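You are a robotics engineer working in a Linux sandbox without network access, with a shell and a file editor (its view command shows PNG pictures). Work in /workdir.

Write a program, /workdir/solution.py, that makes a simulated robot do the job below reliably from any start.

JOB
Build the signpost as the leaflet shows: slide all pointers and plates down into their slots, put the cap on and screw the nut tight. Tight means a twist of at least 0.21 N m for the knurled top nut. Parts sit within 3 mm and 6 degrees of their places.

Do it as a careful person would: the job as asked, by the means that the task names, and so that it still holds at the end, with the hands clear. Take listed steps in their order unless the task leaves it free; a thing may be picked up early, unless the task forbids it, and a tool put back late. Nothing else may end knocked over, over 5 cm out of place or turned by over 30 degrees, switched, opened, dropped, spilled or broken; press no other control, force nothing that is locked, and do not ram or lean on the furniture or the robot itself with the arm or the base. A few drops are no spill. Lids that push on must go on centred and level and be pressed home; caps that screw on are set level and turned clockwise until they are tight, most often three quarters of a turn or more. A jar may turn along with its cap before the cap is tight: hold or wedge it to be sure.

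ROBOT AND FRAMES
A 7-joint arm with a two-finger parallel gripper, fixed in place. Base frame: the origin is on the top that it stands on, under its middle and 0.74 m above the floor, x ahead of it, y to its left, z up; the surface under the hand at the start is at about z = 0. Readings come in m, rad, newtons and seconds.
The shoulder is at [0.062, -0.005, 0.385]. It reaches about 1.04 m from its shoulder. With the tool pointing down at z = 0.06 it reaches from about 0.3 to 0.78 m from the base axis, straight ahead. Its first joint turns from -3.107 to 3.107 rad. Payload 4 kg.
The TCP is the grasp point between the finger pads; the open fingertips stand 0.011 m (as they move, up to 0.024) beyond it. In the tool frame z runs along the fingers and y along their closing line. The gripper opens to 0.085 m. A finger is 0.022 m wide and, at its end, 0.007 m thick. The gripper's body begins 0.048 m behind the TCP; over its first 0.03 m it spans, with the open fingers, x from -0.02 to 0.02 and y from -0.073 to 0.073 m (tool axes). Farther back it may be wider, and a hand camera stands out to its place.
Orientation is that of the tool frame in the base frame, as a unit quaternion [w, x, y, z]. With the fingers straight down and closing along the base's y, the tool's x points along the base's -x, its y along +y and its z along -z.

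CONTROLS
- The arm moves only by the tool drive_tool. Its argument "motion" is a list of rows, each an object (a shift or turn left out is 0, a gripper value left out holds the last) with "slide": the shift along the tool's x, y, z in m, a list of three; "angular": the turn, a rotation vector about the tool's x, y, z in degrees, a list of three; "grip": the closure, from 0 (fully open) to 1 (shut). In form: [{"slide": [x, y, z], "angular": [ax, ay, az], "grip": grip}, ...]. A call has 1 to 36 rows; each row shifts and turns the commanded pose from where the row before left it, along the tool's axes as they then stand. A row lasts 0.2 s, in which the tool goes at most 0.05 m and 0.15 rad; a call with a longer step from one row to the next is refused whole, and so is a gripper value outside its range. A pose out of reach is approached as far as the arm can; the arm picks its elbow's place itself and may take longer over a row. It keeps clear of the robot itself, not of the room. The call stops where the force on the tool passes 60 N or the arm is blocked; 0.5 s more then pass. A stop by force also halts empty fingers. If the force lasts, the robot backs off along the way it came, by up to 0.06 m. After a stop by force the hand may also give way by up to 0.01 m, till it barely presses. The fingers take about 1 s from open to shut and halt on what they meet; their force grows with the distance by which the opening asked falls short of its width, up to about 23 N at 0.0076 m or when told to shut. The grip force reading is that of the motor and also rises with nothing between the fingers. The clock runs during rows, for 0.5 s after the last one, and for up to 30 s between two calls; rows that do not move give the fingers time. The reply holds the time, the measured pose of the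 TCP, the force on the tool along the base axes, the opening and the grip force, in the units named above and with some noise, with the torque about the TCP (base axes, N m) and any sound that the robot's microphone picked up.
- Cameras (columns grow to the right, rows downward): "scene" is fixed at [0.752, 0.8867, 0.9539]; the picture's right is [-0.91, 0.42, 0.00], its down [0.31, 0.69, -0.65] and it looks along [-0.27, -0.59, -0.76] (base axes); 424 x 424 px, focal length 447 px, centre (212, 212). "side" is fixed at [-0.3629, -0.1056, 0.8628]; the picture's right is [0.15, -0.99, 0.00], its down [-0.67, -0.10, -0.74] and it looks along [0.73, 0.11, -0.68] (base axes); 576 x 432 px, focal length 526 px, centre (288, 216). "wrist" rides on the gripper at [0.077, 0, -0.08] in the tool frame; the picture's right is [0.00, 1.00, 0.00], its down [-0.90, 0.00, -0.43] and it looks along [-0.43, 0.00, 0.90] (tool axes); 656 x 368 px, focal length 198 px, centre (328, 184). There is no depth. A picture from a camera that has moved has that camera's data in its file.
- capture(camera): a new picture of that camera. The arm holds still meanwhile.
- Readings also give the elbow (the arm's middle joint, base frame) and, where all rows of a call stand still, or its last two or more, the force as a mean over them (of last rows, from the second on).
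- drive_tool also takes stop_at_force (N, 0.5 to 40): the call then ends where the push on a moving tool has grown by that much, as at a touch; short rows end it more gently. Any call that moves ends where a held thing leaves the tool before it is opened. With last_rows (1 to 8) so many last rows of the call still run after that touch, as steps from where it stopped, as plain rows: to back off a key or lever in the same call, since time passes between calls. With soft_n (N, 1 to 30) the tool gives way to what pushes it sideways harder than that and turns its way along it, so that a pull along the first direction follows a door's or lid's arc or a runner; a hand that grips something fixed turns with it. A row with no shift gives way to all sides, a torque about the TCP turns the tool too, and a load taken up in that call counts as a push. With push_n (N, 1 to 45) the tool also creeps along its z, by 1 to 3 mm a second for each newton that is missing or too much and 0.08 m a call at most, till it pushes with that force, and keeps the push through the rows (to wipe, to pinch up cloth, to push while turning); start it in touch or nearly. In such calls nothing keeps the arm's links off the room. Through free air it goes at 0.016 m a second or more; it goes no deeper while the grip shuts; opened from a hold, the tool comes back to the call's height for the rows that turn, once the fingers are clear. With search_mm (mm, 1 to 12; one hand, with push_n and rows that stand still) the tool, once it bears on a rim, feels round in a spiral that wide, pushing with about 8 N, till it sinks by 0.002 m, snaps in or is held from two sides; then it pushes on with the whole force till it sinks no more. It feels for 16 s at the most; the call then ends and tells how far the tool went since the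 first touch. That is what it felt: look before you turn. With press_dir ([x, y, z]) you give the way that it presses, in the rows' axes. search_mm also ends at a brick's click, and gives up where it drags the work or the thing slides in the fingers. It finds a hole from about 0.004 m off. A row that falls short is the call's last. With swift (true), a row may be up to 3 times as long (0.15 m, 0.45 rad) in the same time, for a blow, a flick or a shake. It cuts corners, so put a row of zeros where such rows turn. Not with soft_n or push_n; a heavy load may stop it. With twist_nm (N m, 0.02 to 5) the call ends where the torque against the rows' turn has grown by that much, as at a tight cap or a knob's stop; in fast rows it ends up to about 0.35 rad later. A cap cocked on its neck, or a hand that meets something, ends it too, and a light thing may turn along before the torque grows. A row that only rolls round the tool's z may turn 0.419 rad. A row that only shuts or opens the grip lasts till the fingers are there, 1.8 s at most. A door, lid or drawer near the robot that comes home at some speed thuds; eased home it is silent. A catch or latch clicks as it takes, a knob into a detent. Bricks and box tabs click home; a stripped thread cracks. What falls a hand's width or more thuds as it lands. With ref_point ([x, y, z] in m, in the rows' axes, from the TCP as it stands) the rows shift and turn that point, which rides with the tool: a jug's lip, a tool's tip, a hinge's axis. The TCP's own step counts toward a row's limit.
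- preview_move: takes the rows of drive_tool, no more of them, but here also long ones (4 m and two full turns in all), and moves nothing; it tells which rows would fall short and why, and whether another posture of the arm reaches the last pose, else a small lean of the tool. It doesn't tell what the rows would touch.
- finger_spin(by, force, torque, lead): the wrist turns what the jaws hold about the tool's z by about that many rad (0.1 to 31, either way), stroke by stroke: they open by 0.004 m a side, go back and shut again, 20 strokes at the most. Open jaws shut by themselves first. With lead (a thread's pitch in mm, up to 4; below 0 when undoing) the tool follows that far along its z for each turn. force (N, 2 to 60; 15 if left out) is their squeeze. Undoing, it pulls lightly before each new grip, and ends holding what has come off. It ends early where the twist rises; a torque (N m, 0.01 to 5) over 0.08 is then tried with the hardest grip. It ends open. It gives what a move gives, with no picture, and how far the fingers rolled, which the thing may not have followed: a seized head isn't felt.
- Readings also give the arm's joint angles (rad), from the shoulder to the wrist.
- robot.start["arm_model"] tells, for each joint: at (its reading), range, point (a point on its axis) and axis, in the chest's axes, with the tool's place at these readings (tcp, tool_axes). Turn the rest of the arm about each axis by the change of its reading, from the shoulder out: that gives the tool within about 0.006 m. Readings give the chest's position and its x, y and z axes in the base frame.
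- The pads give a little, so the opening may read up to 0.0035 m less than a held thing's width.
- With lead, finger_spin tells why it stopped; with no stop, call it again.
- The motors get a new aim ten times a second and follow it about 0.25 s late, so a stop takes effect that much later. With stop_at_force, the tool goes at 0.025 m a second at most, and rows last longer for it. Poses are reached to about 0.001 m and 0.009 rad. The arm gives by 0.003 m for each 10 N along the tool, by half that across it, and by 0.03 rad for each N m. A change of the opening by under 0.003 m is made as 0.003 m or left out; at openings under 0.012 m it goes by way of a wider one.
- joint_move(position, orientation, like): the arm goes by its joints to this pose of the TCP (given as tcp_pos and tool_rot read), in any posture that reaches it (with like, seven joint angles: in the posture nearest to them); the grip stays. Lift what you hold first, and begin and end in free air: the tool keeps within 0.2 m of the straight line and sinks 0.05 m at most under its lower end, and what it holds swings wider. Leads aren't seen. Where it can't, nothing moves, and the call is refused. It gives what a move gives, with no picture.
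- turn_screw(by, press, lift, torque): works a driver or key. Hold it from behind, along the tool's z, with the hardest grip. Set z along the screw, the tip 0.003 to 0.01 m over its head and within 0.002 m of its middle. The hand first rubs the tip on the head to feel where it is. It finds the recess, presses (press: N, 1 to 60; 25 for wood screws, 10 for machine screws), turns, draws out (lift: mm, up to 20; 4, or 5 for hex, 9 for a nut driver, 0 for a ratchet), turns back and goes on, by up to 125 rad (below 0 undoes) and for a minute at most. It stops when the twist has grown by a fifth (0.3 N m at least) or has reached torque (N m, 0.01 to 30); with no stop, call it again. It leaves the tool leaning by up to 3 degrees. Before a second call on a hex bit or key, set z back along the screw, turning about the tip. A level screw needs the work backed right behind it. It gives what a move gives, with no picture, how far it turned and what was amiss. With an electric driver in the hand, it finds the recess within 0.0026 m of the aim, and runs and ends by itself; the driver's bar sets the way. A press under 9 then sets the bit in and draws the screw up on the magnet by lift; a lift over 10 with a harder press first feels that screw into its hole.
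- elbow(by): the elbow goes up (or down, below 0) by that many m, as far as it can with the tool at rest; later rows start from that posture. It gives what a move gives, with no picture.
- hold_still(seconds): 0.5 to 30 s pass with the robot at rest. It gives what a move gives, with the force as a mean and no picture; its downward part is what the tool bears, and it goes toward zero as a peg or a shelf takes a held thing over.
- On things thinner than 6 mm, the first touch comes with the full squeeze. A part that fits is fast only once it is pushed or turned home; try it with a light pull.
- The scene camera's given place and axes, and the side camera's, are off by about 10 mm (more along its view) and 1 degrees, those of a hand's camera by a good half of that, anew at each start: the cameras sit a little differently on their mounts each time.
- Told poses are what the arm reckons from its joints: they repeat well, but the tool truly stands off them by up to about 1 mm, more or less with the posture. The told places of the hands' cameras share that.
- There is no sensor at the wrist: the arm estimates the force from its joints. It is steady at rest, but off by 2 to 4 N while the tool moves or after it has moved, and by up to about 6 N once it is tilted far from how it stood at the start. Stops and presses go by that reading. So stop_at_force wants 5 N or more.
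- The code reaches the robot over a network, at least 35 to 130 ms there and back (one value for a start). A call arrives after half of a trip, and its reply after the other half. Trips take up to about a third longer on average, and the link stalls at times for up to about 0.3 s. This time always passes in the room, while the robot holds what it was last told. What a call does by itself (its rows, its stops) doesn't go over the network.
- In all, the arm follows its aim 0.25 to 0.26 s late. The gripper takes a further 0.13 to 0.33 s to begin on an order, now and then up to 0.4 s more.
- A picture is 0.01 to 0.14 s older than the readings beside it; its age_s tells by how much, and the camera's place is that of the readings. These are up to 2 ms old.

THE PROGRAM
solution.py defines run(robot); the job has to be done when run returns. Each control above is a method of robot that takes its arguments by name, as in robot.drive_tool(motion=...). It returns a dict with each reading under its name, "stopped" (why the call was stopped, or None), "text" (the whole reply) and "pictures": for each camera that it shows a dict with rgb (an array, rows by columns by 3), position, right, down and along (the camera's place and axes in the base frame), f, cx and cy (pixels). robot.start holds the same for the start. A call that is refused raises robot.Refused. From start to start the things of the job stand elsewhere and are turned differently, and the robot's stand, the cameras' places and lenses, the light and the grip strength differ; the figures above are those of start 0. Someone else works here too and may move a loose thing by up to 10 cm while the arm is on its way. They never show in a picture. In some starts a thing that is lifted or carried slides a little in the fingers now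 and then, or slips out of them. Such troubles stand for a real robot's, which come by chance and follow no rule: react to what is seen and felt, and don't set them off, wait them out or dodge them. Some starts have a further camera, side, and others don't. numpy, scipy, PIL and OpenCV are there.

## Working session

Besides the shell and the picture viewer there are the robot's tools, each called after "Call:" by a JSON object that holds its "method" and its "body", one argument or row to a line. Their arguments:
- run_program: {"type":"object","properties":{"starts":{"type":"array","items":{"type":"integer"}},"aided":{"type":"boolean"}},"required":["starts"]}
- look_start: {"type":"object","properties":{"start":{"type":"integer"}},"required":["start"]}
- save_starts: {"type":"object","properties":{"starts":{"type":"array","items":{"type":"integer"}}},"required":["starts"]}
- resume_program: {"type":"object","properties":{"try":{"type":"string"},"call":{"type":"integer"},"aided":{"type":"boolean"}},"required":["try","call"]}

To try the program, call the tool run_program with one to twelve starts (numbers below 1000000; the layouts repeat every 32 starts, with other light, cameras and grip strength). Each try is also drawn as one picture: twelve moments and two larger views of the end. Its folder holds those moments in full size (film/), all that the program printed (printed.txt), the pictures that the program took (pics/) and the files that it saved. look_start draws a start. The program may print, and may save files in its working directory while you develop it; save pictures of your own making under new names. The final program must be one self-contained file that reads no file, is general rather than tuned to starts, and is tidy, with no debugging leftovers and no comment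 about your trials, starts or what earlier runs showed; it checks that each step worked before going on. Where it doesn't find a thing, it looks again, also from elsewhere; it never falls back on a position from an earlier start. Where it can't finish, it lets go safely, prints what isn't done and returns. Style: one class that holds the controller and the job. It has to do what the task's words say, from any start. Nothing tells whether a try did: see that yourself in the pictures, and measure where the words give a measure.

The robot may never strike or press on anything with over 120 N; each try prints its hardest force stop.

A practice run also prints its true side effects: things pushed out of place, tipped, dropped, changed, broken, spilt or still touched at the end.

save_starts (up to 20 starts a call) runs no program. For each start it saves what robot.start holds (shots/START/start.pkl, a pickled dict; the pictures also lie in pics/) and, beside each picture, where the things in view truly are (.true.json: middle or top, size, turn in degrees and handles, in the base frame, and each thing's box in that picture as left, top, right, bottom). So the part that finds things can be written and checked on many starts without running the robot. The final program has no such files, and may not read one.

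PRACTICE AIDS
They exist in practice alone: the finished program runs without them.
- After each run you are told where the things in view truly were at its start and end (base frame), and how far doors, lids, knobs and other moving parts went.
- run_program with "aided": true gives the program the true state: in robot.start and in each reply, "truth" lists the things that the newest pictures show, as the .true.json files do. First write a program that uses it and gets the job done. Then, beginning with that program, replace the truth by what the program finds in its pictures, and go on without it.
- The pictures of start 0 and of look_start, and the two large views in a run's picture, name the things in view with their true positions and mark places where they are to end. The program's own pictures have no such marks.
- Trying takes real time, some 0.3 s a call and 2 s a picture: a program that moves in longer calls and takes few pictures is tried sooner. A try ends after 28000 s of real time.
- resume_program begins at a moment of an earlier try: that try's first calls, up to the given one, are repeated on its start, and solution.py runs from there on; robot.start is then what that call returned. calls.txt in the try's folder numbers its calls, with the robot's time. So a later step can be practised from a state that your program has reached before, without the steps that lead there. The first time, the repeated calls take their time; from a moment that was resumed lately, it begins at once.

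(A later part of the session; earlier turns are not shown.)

```bash
cd /workdir && cat src/d_arm.py src/e_ctrl.py
```

```text
# ---------------------------------------------------------------- the arm

def arm_model(start):
    """The joints' axes at the start's readings, in the base frame, and what the closed-form solver needs."""
    told = start['arm_model']
    chest = frame(start['chest axes'], start['chest position'])
    axes = unit(np.array(told['axis']) @ chest[:3, :3].T)
    arm = SimpleNamespace(at=np.array(told['at']), limits=np.array(told['range']), points=apply(chest, told['point']),
                          axes=axes, cross=np.array([np.cross(np.eye(3), a) for a in axes]),
                          tool=chest @ frame(told['tool_axes'], told['tcp']))
    tool, joints, _ = forward(arm, np.zeros(7))
    arm.shoulder = np.r_[joints[0, 0, :2], joints[0, 1, 2]]
    arm.upper, arm.fore, arm.hand = np.diff(np.r_[joints[0, [1, 3, 5], 2], tool[0, 2, 3]])
    arm.upright = tool[0, :3, :3]
    return arm


def forward(arm, angles):
    """For rows of joint angles: the tool's poses, and the joints' points and axes."""
    change = np.atleast_2d(angles) - arm.at
    moved = np.tile(np.eye(4), (len(change), 1, 1))
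    points, axes = np.empty((2, len(change), 7, 3))
    for j, (point, cross) in enumerate(zip(arm.points, arm.cross)):
        points[:, j] = moved[:, :3, :3] @ point + moved[:, :3, 3]
        axes[:, j] = moved[:, :3, :3] @ arm.axes[j]
        angle = change[:, j, None, None]
        moved[:, :3, :3] = moved[:, :3, :3] @ (np.eye(3) + np.sin(angle) * cross + (1 - np.cos(angle)) * cross @ cross)
        moved[:, :3, 3] = points[:, j] - moved[:, :3, :3] @ point
    return moved @ arm.tool, points, axes


def settle(arm, poses, angles, steps=8):
    """The joint angles near the given ones that reach the poses, and by how far they miss."""
    angles = np.atleast_2d(angles).copy()
    for _ in range(steps):
        tool, points, axes = forward(arm, angles)
        twist = Rotation.from_matrix(poses[..., :3, :3] @ tool[:, :3, :3].transpose(0, 2, 1)).as_rotvec()
        error = np.c_[poses[..., :3, 3] - tool[:, :3, 3], 0.3 * twist]
        rates = np.concatenate([np.cross(axes, tool[:, None, :3, 3] - points), 0.3 * axes], 2)
        pull = np.linalg.solve(rates.transpose(0, 2, 1) @ rates + 1e-4 * np.eye(6), error[..., None])
        angles += np.clip((rates @ pull)[..., 0], -0.3, 0.3)
    return angles, np.linalg.norm(error, axis=1)


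def postures(arm, poses, swivel, flip):
    """Closed-form joint angles with the elbow swung out of the vertical by swivel, leaving out the small
    offsets of the links. flip (1 or -1) picks the wrist's side. Rows out of reach have a straight elbow."""
    reach = poses[:, :3, 3] - arm.hand * poses[:, :3, 2] - arm.shoulder
    length = np.linalg.norm(reach, axis=1)
    way = unit(reach)
    above = unit(UP - way * way[:, 2:])
    lift = np.arccos(np.clip((arm.upper ** 2 + length ** 2 - arm.fore ** 2) / (2 * arm.upper * length), -1, 1))
    aside = np.cos(swivel)[:, None] * above + np.sin(swivel)[:, None] * np.cross(way, above)
    upper = np.cos(lift)[:, None] * way + np.sin(lift)[:, None] * aside
    ahead = np.where((upper[:, :2] * way[:, :2]).sum(1) < 0, -1, 1)
    first, second = np.arctan2(ahead * upper[:, 1], ahead * upper[:, 0]), ahead * np.arccos(upper[:, 2].clip(-1, 1))
    fore = Rotation.from_euler('ZY', np.c_[first, second]).inv().apply(unit(reach - arm.upper * upper))
    third, fourth = -np.arctan2(fore[:, 1], fore[:, 0]), np.arccos(fore[:, 2].clip(-1, 1))
    elbow = Rotation.from_euler('ZY', np.c_[first, second]) * Rotation.from_euler('ZY', np.c_[-third, fourth])
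    wrist = elbow.inv().as_matrix() @ poses[:, :3, :3] @ arm.upright.T
    return np.c_[first, second, third, fourth, -np.arctan2(flip * wrist[:, 1, 2], flip * wrist[:, 0, 2]),
                 flip * np.arccos(wrist[:, 2, 2].clip(-1, 1)), -np.arctan2(flip * wrist[:, 2, 1], -flip * wrist[:, 2, 0])]


def strain(arm, angles):
    """How awkward postures are: 0 well inside the joints' ranges, infinite outside them."""
    room = np.minimum(angles - arm.limits[:, 0] - [0, 0, 0, 0.17, 0, 0, 0], arm.limits[:, 1] - angles)
    return np.where(room.min(-1) > 0.03, (np.maximum(0, 1 - room / 0.4) ** 2).sum(-1), np.inf)


def box(pose, low, high):
    """An obstacle: the box from low to high (mm) in the frame of the pose."""
    low, high = np.array(low) / 1000, np.array(high) / 1000
    return SimpleNamespace(local=inverse(pose @ shift(*(low + high) / 2)), half=(high - low) / 2)


def gaps(balls, boxes):
    """For rows of balls: each row's least gap to any of the boxes, up to FAR."""
    def distance(points, obstacle):
        out = np.abs(apply(obstacle.local, points)) - obstacle.half
        return np.sqrt((np.maximum(out, 0) ** 2).sum(-1)) + np.minimum(out.max(-1), 0)
    middle = balls[..., :3].mean(1)
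    size = (np.linalg.norm(balls[..., :3] - middle[:, None], axis=2) + balls[..., 3]).max(1)
    least = np.full(len(balls), FAR)
    for obstacle in boxes:
        near = distance(middle, obstacle) - size < least
        if near.any():
            least[near] = np.minimum(least[near], (distance(balls[near, :, :3], obstacle) - balls[near, :, 3]).min(1))
    return least


def carried(poses, balls):
    """Balls of the tool frame, placed at each of the poses."""
    centres = apply_each(poses, balls[:, :3])
    return np.concatenate([centres, np.broadcast_to(balls[:, 3:], (*centres.shape[:2], 1))], 2)


def arm_balls(points):
    """The arm as balls, from its joints' points; the first six are the upper arm and the elbow."""
    links = [(1, 3, s, 0.058) for s in (0.2, 0.36, 0.52, 0.68, 0.84)] + [(3, 5, 0, 0.072)]
    links += [(3, 5, s, 0.052) for s in (0.2, 0.4, 0.6, 0.8)] + [(5, 6, 0, 0.057)]
    links += [(5, 6, s, 0.045) for s in (0.25, 0.5, 0.75)]
    a, b, share, radius = np.array(links).T
    centres = points[:, a.astype(int)] * (1 - share[:, None]) + points[:, b.astype(int)] * share[:, None]
    return np.concatenate([centres, np.broadcast_to(radius[:, None], (*centres.shape[:2], 1))], 2)


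FAR = 0.08
ROBOT_STAND = [box(np.eye(4), (-105, -145, 0), (120, 225, 103)), box(np.eye(4), (-85, 145, 0), (-15, 215, 1500))]
ROBOT_COLUMN = box(np.eye(4), (5, -55, 0), (115, 55, 440))
TABLE = box(np.eye(4), (-3000, -3000, -1000), (3000, 3000, 0))


def stance_costs(kind):
    """For each stance and hold: what it costs to set the part down so from that hold."""
    holds, costs = HOLDS[kind], []
    for stance, cost in STANCES[kind]:
        gap = np.zeros(len(holds.gape))
        for gape in np.unique(holds.gape):
            rows = holds.gape == gape
            gap[rows] = gaps(carried(stance @ holds.grip[rows], hand_balls(gape)), [TABLE])
        slant = np.arccos(-(stance @ holds.grip)[:, 2, 2].clip(-1, 1))
        costs.append(np.where((gap > 0.001) & (slant < 1.65), cost + 0.3 * slant, np.inf))
    return np.array(costs)


SETTING_DOWN = {kind: stance_costs(kind) for kind in STANCES}


# ---------------------------------------------------------------- the controller and the job

BACK = 0.05                     # the hand's straight way to a part and away from it
LIFT = 0.045                    # a part's straight way up from the table
HOVER = 0.03                    # and down to the post
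ENGAGED = 0.04                  # a T that is this deep in its slot slides on by itself
STRAIGHT_WRIST = 0.2            # rad; with its wrist straighter than this, a pose does not fix the arm's posture
DOUBTFUL = 0.25                 # a likeness that is worth a closer look
REGRASP = 4                     # what setting a part down to grasp it anew counts among the costs

Setback = RuntimeError          # a step did not work: the job looks again and takes another go at it


class SignpostBuilder:
    """The controller and the job."""

    def __init__(self, robot):
        self.robot = robot
        self.arm = arm_model(robot.start)
        self.chance = np.random.default_rng(0)
        self.read(robot.start)
        self.aim = self.tool                    # the commanded pose
        self.mount = None                       # the hand camera's pose in the tool frame
        self.post = None
        self.room = [TABLE]                     # what never moves, as boxes
        self.things = {}                        # where the other things were last seen
        self.done = []
        self.on_post = None                     # the part that went to the post and is yet to be checked there
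        self.held = None                        # the part in the hand, its pose in the tool frame and its hold
        self.in_hand = None
        self.hold = None

    # ------------------------------------------------------------ moving

    def read(self, reply):
        w, x, y, z = reply['tool_rot']
        self.tool = frame(Rotation.from_quat([x, y, z, w]).as_matrix().T, reply['tcp_pos'])
        self.angles = np.array(reply['joint angles'])
        self.opening = reply['width']
        self.reply = reply
        return reply

    def drive(self, poses, step=0.02, **options):
        """Go straight from pose to pose. Tells why the arm stopped short, or None."""
        rows, at = [], self.aim
        for goal in poses:
            change = step_of(inverse(at) @ goal)
            count = int(np.ceil(max(np.linalg.norm(change[:3]) / step, np.linalg.norm(change[3:]) / 0.1, 1)))
            rows += [at @ nudge(change * (k + 1) / count) for k in range(count)]
            at = goal
        for first in range(0, len(rows), 36):
            part = rows[first:first + 36]
            steps = [step_of(inverse(a) @ b) for a, b in zip([self.aim] + part, part)]
            motion = [{'slide': s[:3].tolist(), 'angular': np.degrees(s[3:]).tolist()} for s in steps]
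            stopped = self.read(self.robot.drive_tool(motion=motion, **options))['stopped']
            if stopped or np.abs(step_of(inverse(part[-1]) @ self.tool) / [1, 1, 1, 8, 8, 8]).max() > 0.006:
                self.aim = self.tool
                return stopped or 'it fell short'
            self.aim = part[-1]
        return None

    def move(self, *poses, **options):
        """Drive through free air."""
        stopped = self.drive(poses, **options)
        if stopped:
            raise Setback(f'the arm stopped: {stopped}')

    def set_fingers(self, opening):
        self.read(self.robot.drive_tool(motion=[{'grip': float(np.clip(1 - opening / 0.085, 0, 1))}]))

    def obstacles(self, without=(), things=None):
        boxes = list(self.room)
        if self.post is not None and 'leaflet' not in self.things:
            boxes.append(box(self.post, (-650, 100, 0), (650, 440, 275)))
        for name, pose in (self.things if things is None else things).items():
            if name != self.held and name not in without:
                fall = pose[2, 3] - seat_of(name)[2, 3] if name == self.on_post else 0      # it may yet slide down
                boxes += [box(shift(z=-down) @ pose, *bounds) for bounds in BULK[kind_of(name)]
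                          for down in np.linspace(0, fall, int(abs(fall) / 0.02 + 1.9))]
        return boxes

    def own_balls(self):
        """The hand and its load as balls in the tool frame."""
        balls = hand_balls(self.opening)
        return np.vstack([balls, carried(self.in_hand[None], BALLS[kind_of(self.held)])[0]]) if self.held else balls

    def arm_gap(self, angles, boxes, balls):
        """The least gap of the arm's links to the boxes, and of the hand's balls to the arm itself."""
        tool, points, _ = forward(self.arm, angles)
        links, hand = arm_balls(points), carried(tool, balls[::3])
        own = np.linalg.norm(hand[:, :, None, :3] - links[:, None, :9, :3], axis=3)
        own = (own - hand[:, :, None, 3] - links[:, None, :9, 3]).min((1, 2))
        return np.min([gaps(links[:, :10], boxes + ROBOT_STAND), gaps(links[:, 10:], boxes + ROBOT_STAND),
                       gaps(links[:, 6:], [ROBOT_COLUMN]), own], 0)

    @staticmethod
    def hand_gap(poses, boxes, balls):
        return gaps(carried(poses, balls), boxes + ROBOT_STAND + [ROBOT_COLUMN])

    def posture_costs(self, chains):
        """For chains of tool poses that are driven in one posture: all postures' joint angles, and their costs."""
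        count, length = chains.shape[:2]
        angles, costs = [], []
        for swivel, flip in product((0, 0.35, -0.35, 0.7, -0.7), (1, -1)):
            chain = postures(self.arm, chains.reshape(-1, 4, 4), np.full(count * length, swivel), flip)
            chain = chain.reshape(count, length, 7)
            jump = np.abs(np.diff(chain, axis=1, prepend=chain[:, :1])).max((1, 2))
            angles.append(chain)
            straight = np.abs(chain[..., 5]).min(1) < STRAIGHT_WRIST
            costs.append(np.where(jump < 1.2, strain(self.arm, chain).max(1), np.inf)
                         + abs(swivel) + (flip < 0) + 2 * straight)
        return np.stack(angles, 1), np.stack(costs, 1)

    def reach_costs(self, chains, costs):
        """The costs of the chains with that of their best posture, not yet minding what the arm may meet."""
        costs = np.array(costs, float)
        open_ = np.isfinite(costs)
        if open_.any():
            costs[open_] += self.posture_costs(chains[open_])[1].min(1)
        return costs

    def choose(self, chains, costs, boxes, balls, travel_cost=0.1):
        """The cheapest chain of tool poses that the arm can follow: its index and first joint angles, or None."""
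        indices = np.flatnonzero(np.isfinite(costs))
        if not len(indices):
            return None
        angles, extra = self.posture_costs(chains[indices])
        total = extra + np.asarray(costs)[indices, None] + travel_cost * np.abs(angles[:, :, 0] - self.angles).max(2)
        order = np.argsort(total, axis=None)[:min(np.isfinite(total).sum(), 1200)]
        for first in range(0, len(order), 40):
            index, posture = np.unravel_index(order[first:first + 40], total.shape)
            exact, miss = settle(self.arm, chains[indices[index]].reshape(-1, 4, 4), angles[index, posture].reshape(-1, 7))
            fine = (miss < 5e-4) & np.isfinite(strain(self.arm, exact)) & (self.arm_gap(exact, boxes, balls) > 0.008)
            for k in np.flatnonzero(fine.reshape(len(index), -1).all(1)):
                return indices[index[k]], exact[k * chains.shape[1]]
        return None

    def route(self, goal, detour):
        """Joint angles to pass, from where the arm is to the goal, that keep it and its load clear of everything.
        detour rules out the plain ways."""
        boxes, balls = self.obstacles(), self.own_balls()
        ends = np.array([self.angles, goal])

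        def gaps_at(angles):
            tool = forward(self.arm, angles)[0]
            return tool[:, :3, 3], np.c_[self.hand_gap(tool, boxes, balls), self.arm_gap(angles, boxes, balls)]
        end_places, end_gaps = gaps_at(ends)

        def free(a, b):
            count = int(np.abs((b - a) * [3, 3, 2, 2, 1.2, 1.2, 0.6]).sum() / 0.08) + 2
            places, found = gaps_at(np.linspace(a, b, count))
            away = np.linalg.norm(places[:, None] - end_places, axis=2, keepdims=True)
            needed = np.maximum(end_gaps, [0, -0.008]) - 0.003 + 0.1 * away
            return (found >= np.minimum(needed.min(1), 0.025)).all()

        def raised(angles, height):
            pose = forward(self.arm, angles)[0][0]
            outward = np.linalg.norm(pose[:2, 3]) - np.clip(np.linalg.norm(pose[:2, 3]), 0.4, 0.55)
            pose[:3, 3] += height * (UP - 1.5 * outward * unit(pose[:3, 3] * [1, 1, 0]))
            return np.clip(settle(self.arm, pose, angles, 5)[0][0], *(self.arm.limits + [0.05, -0.05]).T)

        if not detour and free(*ends):
            return [goal]
        first, last = ([end] + [r for r in (raised(end, h) for h in (0.06, 0.12, 0.2, 0.3))
                                if abs(r[5]) > STRAIGHT_WRIST and free(end, r)] for end in ends)
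        for _, i, j in sorted((i + j, i, j) for i in range(len(first)) for j in range(len(last)))[1:]:
            if not detour and free(first[i], last[j]):
                return [first[i]][:i] + [last[j]][:j] + [goal]
        for attempt in range(150):
            via = (first[-1] + last[-1]) / 2 + self.chance.normal(size=7) * (0.15 + attempt * 0.006)
            if (np.isfinite(strain(self.arm, via)) and abs(via[5]) > STRAIGHT_WRIST
                    and free(first[-1], via) and free(via, last[-1])):
                return first[1:][-1:] + [via] + last[1:][-1:] + [goal]
        return None

    def swing(self, pose, angles):
        """Take the arm by its joints to the pose, in this posture. Tells whether the robot took the order."""
        x, y, z, w = Rotation.from_matrix(pose[:3, :3]).as_quat().tolist()
        try:
            reply = self.robot.joint_move(position=pose[:3, 3].tolist(), orientation=[w, x, y, z], like=angles.tolist())
        except self.robot.Refused:
            return False
        self.read(reply)
        self.aim = self.tool if reply['stopped'] else pose
        if reply['stopped']:
            raise Setback(f'the arm stopped: {reply["stopped"]}')
        return True

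    def travel(self, pose, corners):
        """Bring the tool to the pose, by way of these joint angles. Tells whether it got there."""
        for corner in corners:
            count = int(np.abs((corner - self.angles) * [1, 1, 1, 1, 0.7, 0.7, 0.4]).max() / 0.9) + 1
            for angles in np.linspace(self.angles, corner, count + 1)[1:-1]:
                if abs(angles[5]) > STRAIGHT_WRIST:
                    self.swing(forward(self.arm, angles)[0][0], angles)
            if not self.swing(pose if corner is corners[-1] else forward(self.arm, corner)[0][0], corner):
                return False
        return True

    def get_clear(self):
        """Draw the hand up or back until it is in free air."""
        for _ in range(6):
            ways = np.array([self.aim, shift(z=0.025) @ self.aim, self.aim @ shift(z=-0.025)])
            gap = self.hand_gap(ways, self.obstacles(), self.own_balls())
            if gap[0] > 0.001:
                return
            self.drive([ways[1 + gap[1:].argmax()]], step=0.01, stop_at_force=10)

    def go_to_best(self, chains, costs, travel_cost=0.1):
        """Travel to the start of the cheapest of these chains that the arm can get to and follow. Gives its index."""
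        costs = np.array(costs, float)
        self.get_clear()
        for _ in range(8):
            choice = self.choose(chains, costs, self.obstacles(), self.own_balls(), travel_cost)
            if choice is None:
                break
            index, goal = choice
            for detour in (False, True):
                corners = self.route(goal, detour)
                if corners is None:
                    break
                if self.travel(chains[index, 0], corners):
                    return index
            costs[index] = np.inf
        raise Setback('no clear way for the arm')

    def go_to_free(self, poses, costs):
        clear = self.hand_gap(poses, self.obstacles(), self.own_balls()) > 0.025
        return self.go_to_best(poses[:, None], np.where(clear, costs, np.inf), 0.3)
```

```bash
cd /workdir && cat src/f_look.py
```

```text
    # ------------------------------------------------------------ looking

    def look(self):
        """A picture of the hand's camera."""
        view = make_view(self.robot.capture(camera='wrist')['pictures']['wrist'])
        if self.mount is None:
            self.mount = inverse(self.tool) @ view.pose
        view.tool, view.pose = self.tool, self.tool @ self.mount
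        links = arm_balls(forward(self.arm, self.angles)[1])[0, :10]
        paint(view.clear, view, [apply(view.tool, part) for part in finger_outlines(self.opening)]
              + [ball[:3] + ball[3] * grid_of(*[(0.8, 0.8)] * 3) for ball in links], 0)
        view.clear = cv2.erode(view.clear, np.ones((5, 5)) if self.post is not None else np.ones((25, 25)))
        return view

    def look_at(self, target, distance, dislike=None):
        """A picture of the target from about that distance. dislike gives a cost for each place of the camera."""
        eyes, costs = [], []
        for side, slant, stretch in product(range(0, 360, 20), (12, 25, 38, 50, 62), (1, 1.3, 1.7)):
            eyes.append(shift(*target) @ turn('z', side) @ turn('y', slant) @ shift(z=distance * stretch))
            costs.append(slant / 40 + 3 * (stretch - 1))
        eyes = np.array(eyes)
        costs = costs + (dislike(eyes[:, :3, 3]) if dislike else np.zeros(len(eyes)))
        rolls = np.array([turn('x', 180) @ turn('z', roll) @ turn('x', -17) for roll in range(30, 360, 60)])
        poses = (eyes[:, None] @ rolls @ inverse(self.mount)).reshape(-1, 4, 4)
        self.go_to_free(poses, np.repeat(costs, len(rolls)) + np.arccos(-poses[:, 2, 2].clip(-1, 1)))
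        return self.look()

    def look_closely(self, name, pose, earlier=(), from_the_side=False):
        """A picture that shows the thing's face unhidden, from another side than the earlier pictures."""
        shape, (length, _), _, _ = KINDS[kind_of(name)]
        middle, marks = middle_of(name, pose), apply(pose, shape.core[::3])
        face = {'pointer': pose[:3, 1], 'plate': pose[:3, 0]}.get(kind_of(name), UP)
        screens = [(POST, self.post), (ROBOT, np.eye(4))]
        screens += [(KINDS[kind_of(n)][0], p) for n, p in self.things.items() if n != name and n in STEPS]

        def dislike(eyes):
            ways = unit(eyes - middle)
            hidden = [np.any([blocked(s, p, eye, marks, 0.99) for s, p in screens], 0).mean() for eye in eyes]
            same = sum(np.maximum(0, 1 - np.linalg.norm(ways - unit(v.pose[:3, 3] - middle), axis=1) / 0.9)
                       for v in earlier)
            return (6 * np.array(hidden) + 4 * np.maximum(0, 0.55 - np.abs(ways @ face)) + 4 * same
                    + 6 * from_the_side * ways[:, 2])
        return self.look_at(middle, 0.17 + 0.35 * length, dislike)

    def find_post(self):
        """Find the post, tell its front by the slots, and learn on it how the hand's camera truly sits."""
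        views = [make_view(self.robot.capture(camera='scene')['pictures']['scene']), self.look()]
        roll = -np.sign(self.angles[6] + 1e-3) * np.radians(100)
        for _ in range(3):
            for place, votes in post_sites(views):
                if votes > 0.4 or (len(views) == 4 and votes > 0.05):
                    try:
                        return self.inspect_post(place)
                    except Setback:
                        self.room = [TABLE]
            angles = np.r_[self.angles[:6], np.clip(self.angles[6] + roll, -2.8, 2.8)]
            self.travel(forward(self.arm, angles)[0][0], [angles])
            views.append(self.look())
        raise Setback('the post was not found')

    def over_post(self, place, height, degrees):
        """Take the upright hand over a place, with its camera on the side of one of these bearings."""
        poses = np.array([shift(*place[:2], height) @ turn('z', d) @ shift(x) @ turn('x', 180)
                          for x in (-0.02, 0.01) for d in degrees])
        self.go_to_free(poses, np.repeat([0, 0.5], len(degrees)))
        return self.look()

    def inspect_post(self, place):
        self.room = [TABLE, box(shift(*place), (-70, -70, 0), (70, 70, 255))]
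        views = [self.over_post(place, 0.34, range(0, 360, 20))]
        post, match = post_in(views[0], shift(*place), 0.045, range(0, 360, 5))
        if match < 0.3:
            raise Setback('no post here')
        bearing = heading(self.aim)
        for offset in sorted((90, 180, 270), reverse=bool(self.angles[6] > 0)):
            with suppress(Setback):
                views.append(self.over_post(post[:2, 3], 0.305, bearing + offset + np.array([0, 10, -10])))
        views.append(self.over_post(post[:2, 3], 0.42, heading(self.aim) + np.array([0, 15, -15])))
        mount, post, match = calibrate(views, self.mount, post, rough=True)
        if match < 0.35:
            raise Setback('no post here')
        self.mount, self.post = mount, post
        wall = box(post, (-2000, 1000 * BENCH[1] - 10, 0), (2000, 1000, 2000))
        self.room = [TABLE, wall] + [box(post, *bounds) for bounds in BULK['post']]
        return views

    def refine_post(self, views):
        """Slanted views of the post's top settle what the upright ones leave open."""
        top, slanted = apply(self.post, [0, 0, POST_TOP]), []
        for side in (30, 150, 270):
            wanted = apply(self.post @ shift(z=POST_TOP) @ turn('z', side) @ turn('y', 55), 0.13 * UP)
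            slanted.append(self.look_at(top, 0.13, lambda eyes: 40 * np.linalg.norm(eyes - wanted, axis=1)))
        self.mount, self.post, _ = calibrate(views + slanted, self.mount, self.post, rough=False)

    def table_only(self, views, but):
        """The views with all blanked out that is known not to be the thing asked for, or a base of it."""
        for shape, pose in ((ROBOT, np.eye(4)), (POST, self.post), (POST_FOOT, self.post)):
            views = without(views, shape, pose)
        if but == 'leaflet':
            return views
        views = without(views, BENCH_TOP, self.post, outside=True)
        bases = {'plate': ['rack', 'stand'], 'rack': []}.get(kind_of(but), ['rack'])
        for name, pose in self.things.items():
            if name not in (but, self.held) and kind_of(name) not in bases:
                views = without(views, KINDS[kind_of(name)][0], pose)
        return views

    def expected(self, name):
        """Poses where the thing is likely to be: where it was, or for a plate beside the other one."""
        if name in self.things:
            return [self.things[name]]
        beside = self.things.get('snowflake plate')
        return [beside @ shift(y=y) for y in (0.09, -0.09)] if name == 'house name plate' and beside is not None else []

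    def stand_under_plates(self):
        """The stand shows too little of itself while the plates are in it, but they tell where it is."""
        plates = [self.things.get(name) for name in STEPS if kind_of(name) == 'plate']
        if all(pose is not None and pose[2, 3] > 0.04 for pose in plates):
            a, b = (pose[:2, 3] + 0.0055 * pose[:2, 0] for pose in plates)
            if np.linalg.norm(a - b) < 0.12:
                return shift(*(a + b) / 2) @ turn('z', np.degrees(np.arctan2(*(a - b)[::-1])))
        return None

    def search(self, name, views):
        """The thing's likeness in these views and its pose. The place where it is expected has the first say."""
        if name == 'plate stand' and self.stand_under_plates() is not None:
            return 1, self.stand_under_plates()
        views, finds = self.table_only(views, name), []

        def weighed(score, pose):
            if name == 'brown pointer' and pose is not None:    # the wooden stands look much like it, but for its words
                score = min(score, 0.7) * (0.3 + 0.85 * ramp(legibility(views, name, pose).max(), 0.3, 0.65))
            return score, pose

        for pose in self.expected(name):
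            site = shift(*middle_of(name, pose)[:2]) @ turn('z', heading(pose) + 90 * (kind_of(name) == 'plate'))
            finds += [weighed(*polish(views, name, pose)), weighed(*place_at(views, name, site, self.chance))]
        score, pose = best_of(finds)
        bar = score + 0.3 * (score > DOUBTFUL)
        for site in sites(views, name, self.post, 6 if name == 'brown pointer' else 3) if bar < 0.7 else []:
            found = weighed(*place_at(views, name, site, self.chance))
            if found[0] > bar:
                bar, (score, pose) = found[0], found
        if pose is not None and kind_of(name) == 'pointer':
            up, down = legibility(views, name, pose).T
            likely = pose[2, 2] + sum(pose[:3, 2] @ last[:3, 2] for last in self.expected(name))
            pose = pose @ turn('x', 180 * (np.maximum(up, down) ** 2 @ (up - down) + 0.01 * likely < 0))
        return score, pose

    def survey(self, views, names):
        """Look over the table's four quarters and note where these things are. Gives those that are in doubt."""
        views, doubtful = list(views), []
        marks = apply(self.post, lattice((-300, 300), (-170, 130), [0])) + self.chance.uniform(-0.04, 0.04, 3) * [1, 1, 0]
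        for mark in sorted(marks, key=lambda m: np.arctan2(m[1], m[0]) * np.sign(-self.tool[1, 3])):
            with suppress(Setback):
                views.append(self.look_at(mark, 0.42))
        for name in names:
            self.things.pop(name, None)
            score, pose = self.search(name, views)
            if score > (0.05 if name in STEPS else DOUBTFUL):
                self.things[name] = pose
            if score < 0.5:
                doubtful.append(name)
        return doubtful

    def locate(self, name):
        """Measure a thing's pose from close by, and look for it if it is not where it was. Gives the pictures."""
        earlier = []
        for _ in range(6):
            if name not in self.things:
                self.survey(earlier, [name])
                continue
            before = self.things[name]
            views = [self.look_closely(name, before, earlier[-1:])]
            views.append(self.look_closely(name, before, views))
            earlier += views
            score, pose = self.search(name, views)
            if score > 0.37 and np.linalg.norm(middle_of(name, pose) - middle_of(name, before)) < 0.05:
                self.things[name] = pose
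                self.check_neighbours(name, views)
                return views
            if score <= 0.37:                   # it may have been moved between the two pictures
                score, pose = self.search(name, views[1:])
            if score > 0.37:
                self.things[name] = pose
            else:
                self.survey(earlier, [name])
        self.things.pop(name, None)
        raise Setback(f'the {name} was not found')

    def check_neighbours(self, name, views):
        """Correct the places of the loose things round a part, where its pictures show them elsewhere."""
        for other in STEPS:
            if other not in (name, *self.done) and other in self.things:
                if np.linalg.norm(middle_of(other, self.things[other]) - middle_of(name, self.things[name])) < 0.16:
                    there, _ = polish(self.table_only(views, other), other, self.things[other])
                    score, pose = self.search(other, views) if there < 0.3 else (0, None)
                    if score > 0.5:
                        self.things[other] = pose

    def gauge(self):
        """Measure how the held part sits between the fingers."""
        for _ in range(2):
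            views = [self.look()]
            aside = np.array([self.aim @ shift(x, y, -0.008) for x, y in product((0.008, -0.008), repeat=2)])
            self.move(aside[self.hand_gap(aside, self.obstacles(), self.own_balls()).argmax()])
            views.append(self.look())
            self.check_grip()
            pose, match = between_fingers(views, self.mount, self.held, self.in_hand)
            if match > 0.3:
                self.in_hand = pose
            if match > 0.45:
                return

    def sight_post(self, view):
        """By how much this picture shows the post shifted: the arm's own small errors differ with its posture."""
        screens = [(KINDS[kind_of(self.held)][0], view.tool @ self.in_hand)]
        screens += [(KINDS[kind_of(name)][0], self.things[name]) for name in self.done]
        seen = fit(POST, self.post, [view], np.array([0.0006, 0.0006, 0, 0, 0, 0]), (2.5, 1.5, 1.2),
                   pair=lambda *given: sharp_edges(*given, screens))
        return seen[:3, 3] - self.post[:3, 3]

    def height_on_post(self, name):
        """How far above its seat the part shows, or None if it isn't on the post."""
        shape, seat = KINDS[kind_of(name)][0], self.post @ seat_of(name)
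        heights = np.arange(-0.003, rise_of(name), 0.001)
        poses, views = np.array([shift(z=h) @ seat for h in heights]), []
        for _ in range(3):
            views.append(self.look_closely(name, seat, views, from_the_side=True))
            scores = (contrast(views[-1:], shape, colour_of(name), seat, poses)
                      + edge_match(views[-1], shape, seat, poses, [(POST, self.post)]))
            if scores.max() > 0.55:
                return heights[scores.argmax()]
        return None
```

```bash
cd /workdir && cat src/g_job.py
```

```text
    # ------------------------------------------------------------ planning

    def pick_costs(self, name, pose, boxes):
        """For each hold on the part at this pose: the tool's poses before, at and after the grasp, and a cost."""
        kind = kind_of(name)
        holds = HOLDS[kind]
        at = pose @ holds.tipped @ holds.grip
        tips = np.array([(x, y, 1) for x in (-0.011, 0.011) for y in (-0.5, 0.5)])
        tips = tips * np.c_[np.ones(len(at)), holds.width + 0.01, fingertip(holds.width)][:, None]
        lift = np.maximum(0, 0.0005 - at[:, 2, 3] - (tips @ at[:, 2, :3, None])[..., 0].min(1))
        at[:, 2, 3] += lift
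        costs = np.where(lift <= holds.spare + 0.001, holds.cost + 80 * lift, np.inf)
        costs[holds.tipped[:, 2, 2] < 1] += np.inf if pose[2, 2] < 0.95 else 3 * (pose[2, 3] > 0.036)
        itself = [box(pose, *bounds) for bounds in BULK[kind]]
        others = [b for b in boxes if b is not TABLE]
        for gape in np.unique(holds.gape):
            rows = np.flatnonzero((holds.gape == gape) & np.isfinite(costs))
            if len(rows):
                balls, shut = hand_balls(gape), hand_balls(holds.width[rows[0]])
                gap = np.min([self.hand_gap(at[rows] @ shift(z=-back), others, balls) for back in (0, 0.025, BACK)]
                             + [self.hand_gap(shift(z=up) @ at[rows], others, shut) for up in (0, LIFT)]
                             + [gaps(carried(at[rows], balls[PAD_BALLS:]), [TABLE] + itself) + 0.001,
                                gaps(carried(at[rows], balls[:PAD_BALLS]), [TABLE] + itself) + 0.006], 0)
                costs[rows] += np.where(gap > 0.002, 3 * np.maximum(0, 1 - gap / 0.012) ** 2, np.inf)
        return np.stack([at @ shift(z=-BACK), at, shift(z=LIFT) @ at], 1), costs

    def sight_cost(self, kind, grip):
        """How badly the hand's camera sees, in this grip, the T that has to go into the slot."""
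        if kind in ('cap', 'nut'):
            return 0
        camera = grip @ self.mount
        ends = apply(inverse(camera), [(0.004 + 0.005 * (kind == 'plate'), 0, UNDERSIDE[kind] * s) for s in (1, -1)])
        angles = np.degrees(np.arctan2(ends[:, 1], ends[:, 2]))
        ahead = camera[0, 3]
        edge_on = (-0.013 if kind == 'pointer' else -0.006) < ahead < 0.022
        if edge_on or angles.min() < -38 or angles.max() > (6 if kind == 'pointer' else 28):
            return np.inf
        if kind == 'plate':
            return abs(ahead) / 0.1
        return abs(ahead + 0.03) / 0.04 + (ahead > 0) + (max(0, grip[0, 3] - 0.04) / 0.03) ** 1.5

    def ways_in(self, name, grips, gape):
        """Chains of tool poses that take the part down the post in these grips: the chains, their costs,
        the grip and the seat of each, and how far above that seat the hand lets go."""
        kind, rise = kind_of(name), rise_of(name)
        turns = {'cap': range(0, 360, 90), 'nut': range(0, 360, 30)}.get(kind, [0])
        shorts = [s for s in (0, 0.012, 0.025, 0.05, 0.075, 0.1, 0.125) if s == 0 or s < rise - ENGAGED]
        ways = list(product(range(len(grips)), [seat_of(name) @ turn('z', t) for t in turns], shorts))
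        chains = np.array([[shift(z=h) @ self.post @ seat @ grips[k] for h in (rise + HOVER, rise, short, short)]
                           for k, seat, short in ways])
        chains[:, 3] = chains[:, 3] @ shift(z=-BACK)
        boxes, balls = self.obstacles([name]), hand_balls(gape)
        gap = np.min([self.hand_gap(chains[:, k], boxes, balls[PAD_BALLS:]) for k in range(4)]
                     + [self.hand_gap(chains[:, 2], boxes, balls[:PAD_BALLS]) + 0.003], 0)
        costs = np.array([15 * short + 0.3 * (short > 0) + (short > rise - 0.055 > 0) for _, _, short in ways])
        return chains, np.where(gap > 0.004, costs + np.maximum(0, 1 - gap / 0.012), np.inf), ways

    def working_costs(self, name):
        """For each hold: how much more than in the best one it costs to fit the part to the post in it."""
        holds = HOLDS[kind_of(name)]
        rows = np.flatnonzero(holds.fits)
        chains, costs, ways = self.ways_in(name, holds.grip[rows], holds.gape[rows[0]])
        owners = np.array([way[0] for way in ways])
        sight = np.array([self.sight_cost(kind_of(name), grip) for grip in holds.grip[rows]])
        costs = self.reach_costs(chains, costs + sight[owners])
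        boxes, balls = self.obstacles([name]), hand_balls(holds.gape[rows[0]])
        best = np.full(len(holds.fits), np.inf)
        for k, row in enumerate(rows):
            choice = self.choose(chains, np.where(owners == k, costs, np.inf), boxes, balls, 0)
            if choice:
                best[row] = costs[choice[0]]
        return best - min(best.min(), 100)

    def with_sign(self, names):
        """The things as they will stand once these parts are on the post."""
        return {**self.things, **{name: self.post @ seat_of(name) for name in names}}

    def ease_of(self, name, things):
        """How well the part can be picked up among these things: 2 well, 1 just, 0 not."""
        boxes = self.obstacles([name], things)
        chains, costs = self.pick_costs(name, self.things[name], boxes)
        costs += SETTING_DOWN[kind_of(name)].min(0)
        for ease, limit in ((2, 5), (1, np.inf)):
            if self.choose(chains, np.where(costs < limit, costs, np.inf), boxes, hand_balls(0.05), 0):
                return ease
        return 0

    def in_the_way(self, name):
        """A loose part that bars the way to this one, or that this one would land on or shut in; else None."""
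        loose = [other for other in STEPS if other not in (name, *self.done) and other in self.things]
        ease = {other: self.ease_of(other, self.things) for other in loose}
        after = self.with_sign([name])
        fall = [box(shift(z=up) @ after[name], *bounds) for up in (0, 0.05) for bounds in BULK[kind_of(name)]]
        for other in loose:
            under = gaps(carried(self.things[other][None], BALLS[kind_of(other)]), fall)[0] < 0.012
            if under or self.ease_of(other, after) < ease[other]:
                return self.barring(other) or other
        return self.barring(name)

    def barring(self, name):
        """A loose part that has to go before this one can be picked up, or None."""
        if name not in self.things or self.ease_of(name, self.things):
            return None
        loose = [other for other in STEPS if other not in (name, *self.done) and other in self.things]
        loose.sort(key=lambda other: np.linalg.norm(middle_of(other, self.things[other]) - middle_of(name, self.things[name])))
        for gone in [[other] for other in loose] + [loose]:
            if self.ease_of(name, {other: pose for other, pose in self.things.items() if other not in gone}):
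                return next((other for other in gone if self.ease_of(other, self.things)), None)
        return None

    def parking_costs(self, name, worth):
        """Ways to set the held part down where it can be taken up well, given the cost of each hold from then on:
        chains of tool poses, their costs, and the part's poses."""
        kind, grip = kind_of(name), inverse(self.in_hand)
        holds, stance = HOLDS[kind], STANCES[kind][SETTING_DOWN[kind][:, self.hold].argmin()][0]
        now = [b for b in self.obstacles() if b is not TABLE]
        others = now + self.obstacles(things=self.with_sign(list(STEPS)[:list(STEPS).index(name)]))[1:]
        spots = apply(self.post, np.insert(grid_of((BENCH[0] - 0.12, 0.05), (BENCH[1] - 0.12, 0.05)), 2, 0, axis=1))
        spots = spots[np.abs(np.linalg.norm(spots, axis=1) - 0.52) < 0.24]
        poses = np.array([shift(*spot) @ turn('z', t) @ stance for spot in spots for t in range(0, 360, 30)])
        room = self.hand_gap(poses, others, BALLS[kind])
        poses, room = poses[room > 0.025], room[room > 0.025]
        at = poses @ grip
        chains = np.stack([shift(z=LIFT) @ at, at, at @ shift(z=-BACK)], 1)
        gap = np.min([self.hand_gap(chains[:, k], now, hand_balls(holds.gape[self.hold])) for k in range(3)], 0)
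        way = np.linalg.norm(at[:, :3, 3] - self.tool[:3, 3], axis=1)
        costs = self.reach_costs(chains, np.where(gap > 0.012, 2 * (1 - room / FAR) + way, np.inf))
        worth = worth + self.pick_costs(name, shift(0.6) @ stance, [])[1]
        rows = np.argsort(worth)[:np.isfinite(worth).sum()]
        again = np.full(len(poses), 30.0)
        for row in [*rows[:10], *rows[10:66:7]]:
            at = poses @ holds.grip[row]
            clear = np.isfinite(costs) & (self.hand_gap(at, others, hand_balls(holds.gape[row])) > 0.015)
            again = np.minimum(again, self.reach_costs(np.stack([at @ shift(z=-BACK), at], 1),
                                                       np.where(clear, worth[row], np.inf)))
        return chains, costs + again, poses

    def hold_costs(self, name):
        """For each hold: what it costs from there to the post, with or without a new grasp on the way."""
        working = self.working_costs(name)
        return np.minimum(working, REGRASP + SETTING_DOWN[kind_of(name)].min(0)), working

    # ------------------------------------------------------------ handling

    def check_grip(self):
        """Make sure that the part is still between the fingers."""
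        name, width = self.held, HOLDS[kind_of(self.held)].width[self.hold]
        if not 0.5 * width < self.opening < width + 0.004 or self.opening < width - 0.006:
            if name != self.on_post:
                last = self.tool @ self.in_hand
                self.things[name] = shift(*middle_of(name, last)[:2]) @ turn('z', heading(last)) @ KINDS[kind_of(name)][3][0].pose
            self.held = None
            raise Setback(f'the {name} is not in the hand')

    def pick(self, name, views, extra):
        """Grasp and lift the part, in the best hold by its own cost and the extra one."""
        kind = kind_of(name)
        holds, shape = HOLDS[kind], KINDS[kind][0]
        chains, costs = self.pick_costs(name, self.things[name], self.obstacles([name]))
        choice = self.choose(chains, costs + extra, self.obstacles(), hand_balls(0.05))
        if choice is None:
            raise Setback(f'no hold on the {name} is in reach')
        self.set_fingers(holds.gape[choice[0]])
        hold = self.go_to_best(chains, np.where(holds.gape == holds.gape[choice[0]], costs + extra, np.inf))
        last = self.table_only([self.look()], name)
        pose = polish(self.table_only(views, name) + last, name, self.things[name])[1]
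        if best_views(last, shape, pose, 1) and likeness(last, shape, colour_of(name), pose) < 0.15:
            raise Setback(f'the {name} has been moved')
        self.things[name] = pose
        before, at, lifted = self.pick_costs(name, pose, self.obstacles([name]))[0][hold]
        self.move(before)
        stopped = self.drive([at], step=0.005, stop_at_force=8)
        if stopped and np.linalg.norm(self.tool[:3, 3] - at[:3, 3]) > 0.003:
            self.drive([before])
            raise Setback(f'the hand met something on its way to the {name}')
        self.set_fingers(0)
        self.held, self.hold = name, hold
        self.in_hand = inverse(self.tool) @ pose @ holds.tipped[hold]
        self.in_hand = self.squared(self.in_hand, inverse(holds.grip[hold]))
        try:
            self.check_grip()
        except Setback:
            self.things[name] = pose
            self.set_fingers(holds.gape[hold])
            self.drive([before])
            raise
        self.move(lifted, step=0.008, stop_at_force=15)
        self.check_grip()

    @staticmethod
    def squared(in_hand, nominal):
        """The pose in the hand once the pads have centred the part and turned it parallel to themselves."""
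        step = step_of(in_hand @ inverse(nominal))
        return nudge(step * [1, 0, 1, 0, 1, 0]) @ nominal

    def let_go(self, pose):
        """Open the hand on a part that now rests at this pose, and draw back from it."""
        name = self.held
        self.set_fingers(HOLDS[kind_of(name)].gape[self.hold])
        self.things[name], self.held = pose, None
        self.move(self.aim @ shift(z=-BACK), step=0.01)

    def park(self):
        """Set the held part down on a free spot of the table."""
        chains, costs, poses = self.parking_costs(self.held, self.hold_costs(self.held)[0])
        pose = poses[self.go_to_best(chains, costs, 0.3)]
        self.gauge()
        at = pose @ inverse(self.in_hand)
        self.move(shift(z=0.02) @ at)
        self.move(shift(z=0.005) @ at, step=0.004, stop_at_force=8)
        self.drive([shift(z=-0.0025) @ at], step=0.001, stop_at_force=5)
        self.check_grip()
        self.let_go(pose)

    def fetch(self, name):
        """Take the part in a hold that suits the post, setting it down to grasp it anew where that is needed."""
        for _ in range(5):
            costs, working = self.hold_costs(name)
            if self.held is None:
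                self.pick(name, self.locate(name), costs)
            if working[self.hold] < REGRASP + 1:
                return
            self.park()
        raise Setback(f'no good hold on the {name}')

    def make_way(self, name):
        """Move the parts that are in this one's way to free spots."""
        for _ in range(6):
            other = self.in_the_way(name)
            if other is None:
                return
            self.pick(other, self.locate(other), SETTING_DOWN[kind_of(other)].min(0))
            self.park()

    def feel_in(self, seat, depth):
        """Lower the held part by small steps, steered by eye and pressing only lightly, until it has gone in by
        that depth. Tells whether it has."""
        kind = kind_of(self.held)
        mouth, foot = shift(z=rise_of(self.held)) @ seat, shift(z=UNDERSIDE[kind])
        press = np.clip(0.085e-3 / max(abs(inverse(self.in_hand)[0, 3]), 0.01), 0.0012, 0.0017)
        sightings, lowest, stuck = [], np.inf, 0
        while stuck < 7:
            if len(sightings) < 3:
                sightings.append(self.sight_post(self.look()))
            goal = shift(*np.mean(sightings, 0)) @ self.post @ mouth @ foot
            error = step_of(inverse(goal) @ self.tool @ self.in_hand @ foot)
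            if error[2] < -depth:
                return True
            stuck = 0 if error[2] < lowest - 0.0004 else stuck + 1
            lowest = min(lowest, error[2])
            lead = (self.aim[:3, 3] - self.tool[:3, 3]) @ goal[:3, :3]
            change = -error * (1 if error[2] > 0.008 else 0.5)
            if error[2] < 0.002:
                change[:2] = np.clip(change[:2] + lead[:2], -0.001, 0.001) - lead[:2]
            change[2] = -lead[2] - max(press, 0.7 * (error[2] - 0.002))
            aim = goal @ nudge(change) @ inverse(goal) @ self.aim
            ring = [shift(*0.0003 * stuck * np.array([np.cos(a), np.sin(a)])) @ aim
                    for a in np.arange(8) * np.pi / 3] if stuck > 1 else []
            self.move(*ring, aim, step=0.005)
            self.check_grip()
        if 0.001 < error[2] < 0.008:            # it bears on the rim too soon, so it hangs lower in the fingers
            self.in_hand = self.in_hand @ shift(z=-error[2])
        return False

    def over_seat(self, name, travel_cost):
        """Bring the held part over its place. Gives its seat, and how far above it the hand is to let go."""
        chains, costs, ways = self.ways_in(name, [inverse(self.in_hand)], HOLDS[kind_of(name)].gape[self.hold])
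        _, seat, short = ways[self.go_to_best(chains, costs, travel_cost)]
        return seat, NUT_START - NUT_SEAT if kind_of(name) == 'nut' else short

    def fit_in(self, name):
        """Take the held part to the post and slide it down as far as the hand can follow."""
        rise = rise_of(name)
        self.over_seat(name, 0.1)
        for _ in range(3):
            self.gauge()
            seat, short = self.over_seat(name, 1)

            def height():
                return (self.tool @ self.in_hand)[2, 3] - seat[2, 3]
            self.on_post, self.things[name] = name, shift(z=rise) @ self.post @ seat
            if self.feel_in(seat, rise - 0.002 if kind_of(name) == 'cap' else 0.005):
                self.drive([shift(z=short - height() - 0.001) @ self.aim], step=0.005, stop_at_force=7)
                self.check_grip()
                if height() < max(short + 0.004, rise - 0.055):
                    return self.let_go(shift(z=max(height(), 0)) @ self.post @ seat)
            self.move(shift(z=rise + HOVER - height()) @ self.aim, step=0.005)
            self.on_post = None
        self.park()
        raise Setback(f'the {name} would not go in')

    def press_down(self, name, height):
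        """Push a part that hangs in its slot down with the shut fingers, close to the post."""
        kind = kind_of(name)
        top = self.post @ seat_of(name) @ shift(z=-UNDERSIDE.get(kind) or 0.016)
        ways = list(product({'pointer': (0.024, 0.034, 0.045), 'plate': (0.0095,)}.get(kind, (0.018,)),
                            (-0.024, 0, 0.024) if kind == 'plate' else (0,), range(-20, 61, 10), range(0, 360, 90)))
        at = np.array([top @ shift(x, y) @ turn('y', 180 + lean) @ turn('z', roll) @ shift(z=-fingertip(0))
                       for x, y, lean, roll in ways])
        chains = np.stack([shift(z=height + 0.02) @ at, shift(z=height / 2) @ at, at], 1)
        gap = np.min([self.hand_gap(chains[:, k], self.obstacles([name]), hand_balls(0)) for k in range(3)], 0)
        costs = [30 * (x + abs(y)) + abs(lean) / 30 + (roll % 180 > 0) for x, y, lean, roll in ways]
        self.set_fingers(0)
        chain = chains[self.go_to_best(chains, np.where(gap > 0.003, costs, np.inf))]
        self.drive([shift(z=-0.002) @ chain[2]], step=0.005, stop_at_force=12)
        self.move(chain[0])

    def screw(self, height):
        """Turn the nut, which sits this far above the cap, on by some turns. Tells whether it has come tight."""
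        level = NUT_SEAT + np.clip(height, 0, NUT_START - NUT_SEAT) + fingertip(0.03) + 0.005
        at = np.array([self.post @ shift(z=level) @ turn('z', t) @ turn('x', 180) for t in range(0, 360, 15)])
        chains = np.stack([shift(z=BACK) @ at, at], 1)
        angles, costs = self.posture_costs(chains)
        self.set_fingers(HOLDS['nut'].gape[0])
        roll = np.abs(angles[np.arange(len(at)), costs.argmin(1), 0, 6])
        self.move(at[self.go_to_best(chains, roll)], step=0.008, stop_at_force=8)
        stopped = self.read(self.robot.finger_spin(by=15, torque=TWIST, lead=1000 * PITCH))['stopped']
        tight = 'torque asked' in (stopped or '')
        if tight:
            self.read(self.robot.finger_spin(by=0.5, torque=1.4 * TWIST, lead=1000 * PITCH))
        self.aim = self.tool
        self.set_fingers(HOLDS['nut'].gape[0])
        self.move(shift(z=BACK) @ self.aim)
        return tight

    def send_home(self, name):
        """Look how the part sits on the post, and press or screw it down until it is home."""
        loose = kind_of(name) == 'nut'
        for _ in range(8 if loose else 3):
            height = self.height_on_post(name)
            if height is None:
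                self.on_post = None
                del self.things[name]
                raise Setback(f'the {name} is not on the post')
            home = height < 0.0025 and not loose
            self.things[name][2, 3] = seat_of(name)[2, 3] + (0 if home else height)
            if home:
                self.on_post = None
                return
            if kind_of(name) == 'nut':
                loose = not self.screw(height)
            else:
                self.press_down(name, height)
        raise Setback(f'the {name} did not go home')

    # ------------------------------------------------------------ the job

    def get_bearings(self):
        """Find the post and everything round it."""
        views = self.find_post()
        doubtful = self.survey(views, SURVEY_ORDER)
        self.refine_post(views)
        for name in doubtful:
            if name in STEPS:
                with suppress(Setback):         # it may show once the parts round it are gone
                    self.locate(name)

    def build(self, name):
        """One part of the leaflet's steps."""
        if self.held not in (None, name):
            self.park()
        if self.on_post != name:
            if self.held is None:
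                self.make_way(name)
            self.fetch(name)
            self.fit_in(name)
        self.send_home(name)
        self.done.append(name)

    def recover(self):
        """After a setback: get the hand into free air, and see whether it still holds its part."""
        if self.held:
            with suppress(Setback):
                self.check_grip()
        if self.held and self.on_post:
            self.drive([shift(z=rise_of(self.held) + HOVER + seat_of(self.held)[2, 3] - (self.tool @ self.in_hand)[2, 3])
                        @ self.aim], step=0.005, stop_at_force=20)
            self.on_post = None
        else:
            ways = np.array([shift(z=0.03) @ self.aim, self.aim @ shift(z=-0.03)])
            self.drive([ways[self.hand_gap(ways, self.obstacles(), self.own_balls()).argmax()]], step=0.01, stop_at_force=10)

    def attempt(self, step, *given):
        """Take up to five goes at a step. Tells whether one worked."""
        for _ in range(5):
            try:
                step(*given)
                return True
            except (Setback, self.robot.Refused) as setback:
                self.report(setback)
                self.recover()
        return False

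    def report(self, setback):
        print(f'Setback: {setback}.')

    def work(self):
        if not (self.attempt(self.get_bearings) and all(self.attempt(self.build, name) for name in STEPS)):
            self.attempt(lambda: self.held and self.park())
            print('Not done:', ', '.join(name for name in STEPS if name not in self.done))


def run(robot):
    SignpostBuilder(robot).work()
```

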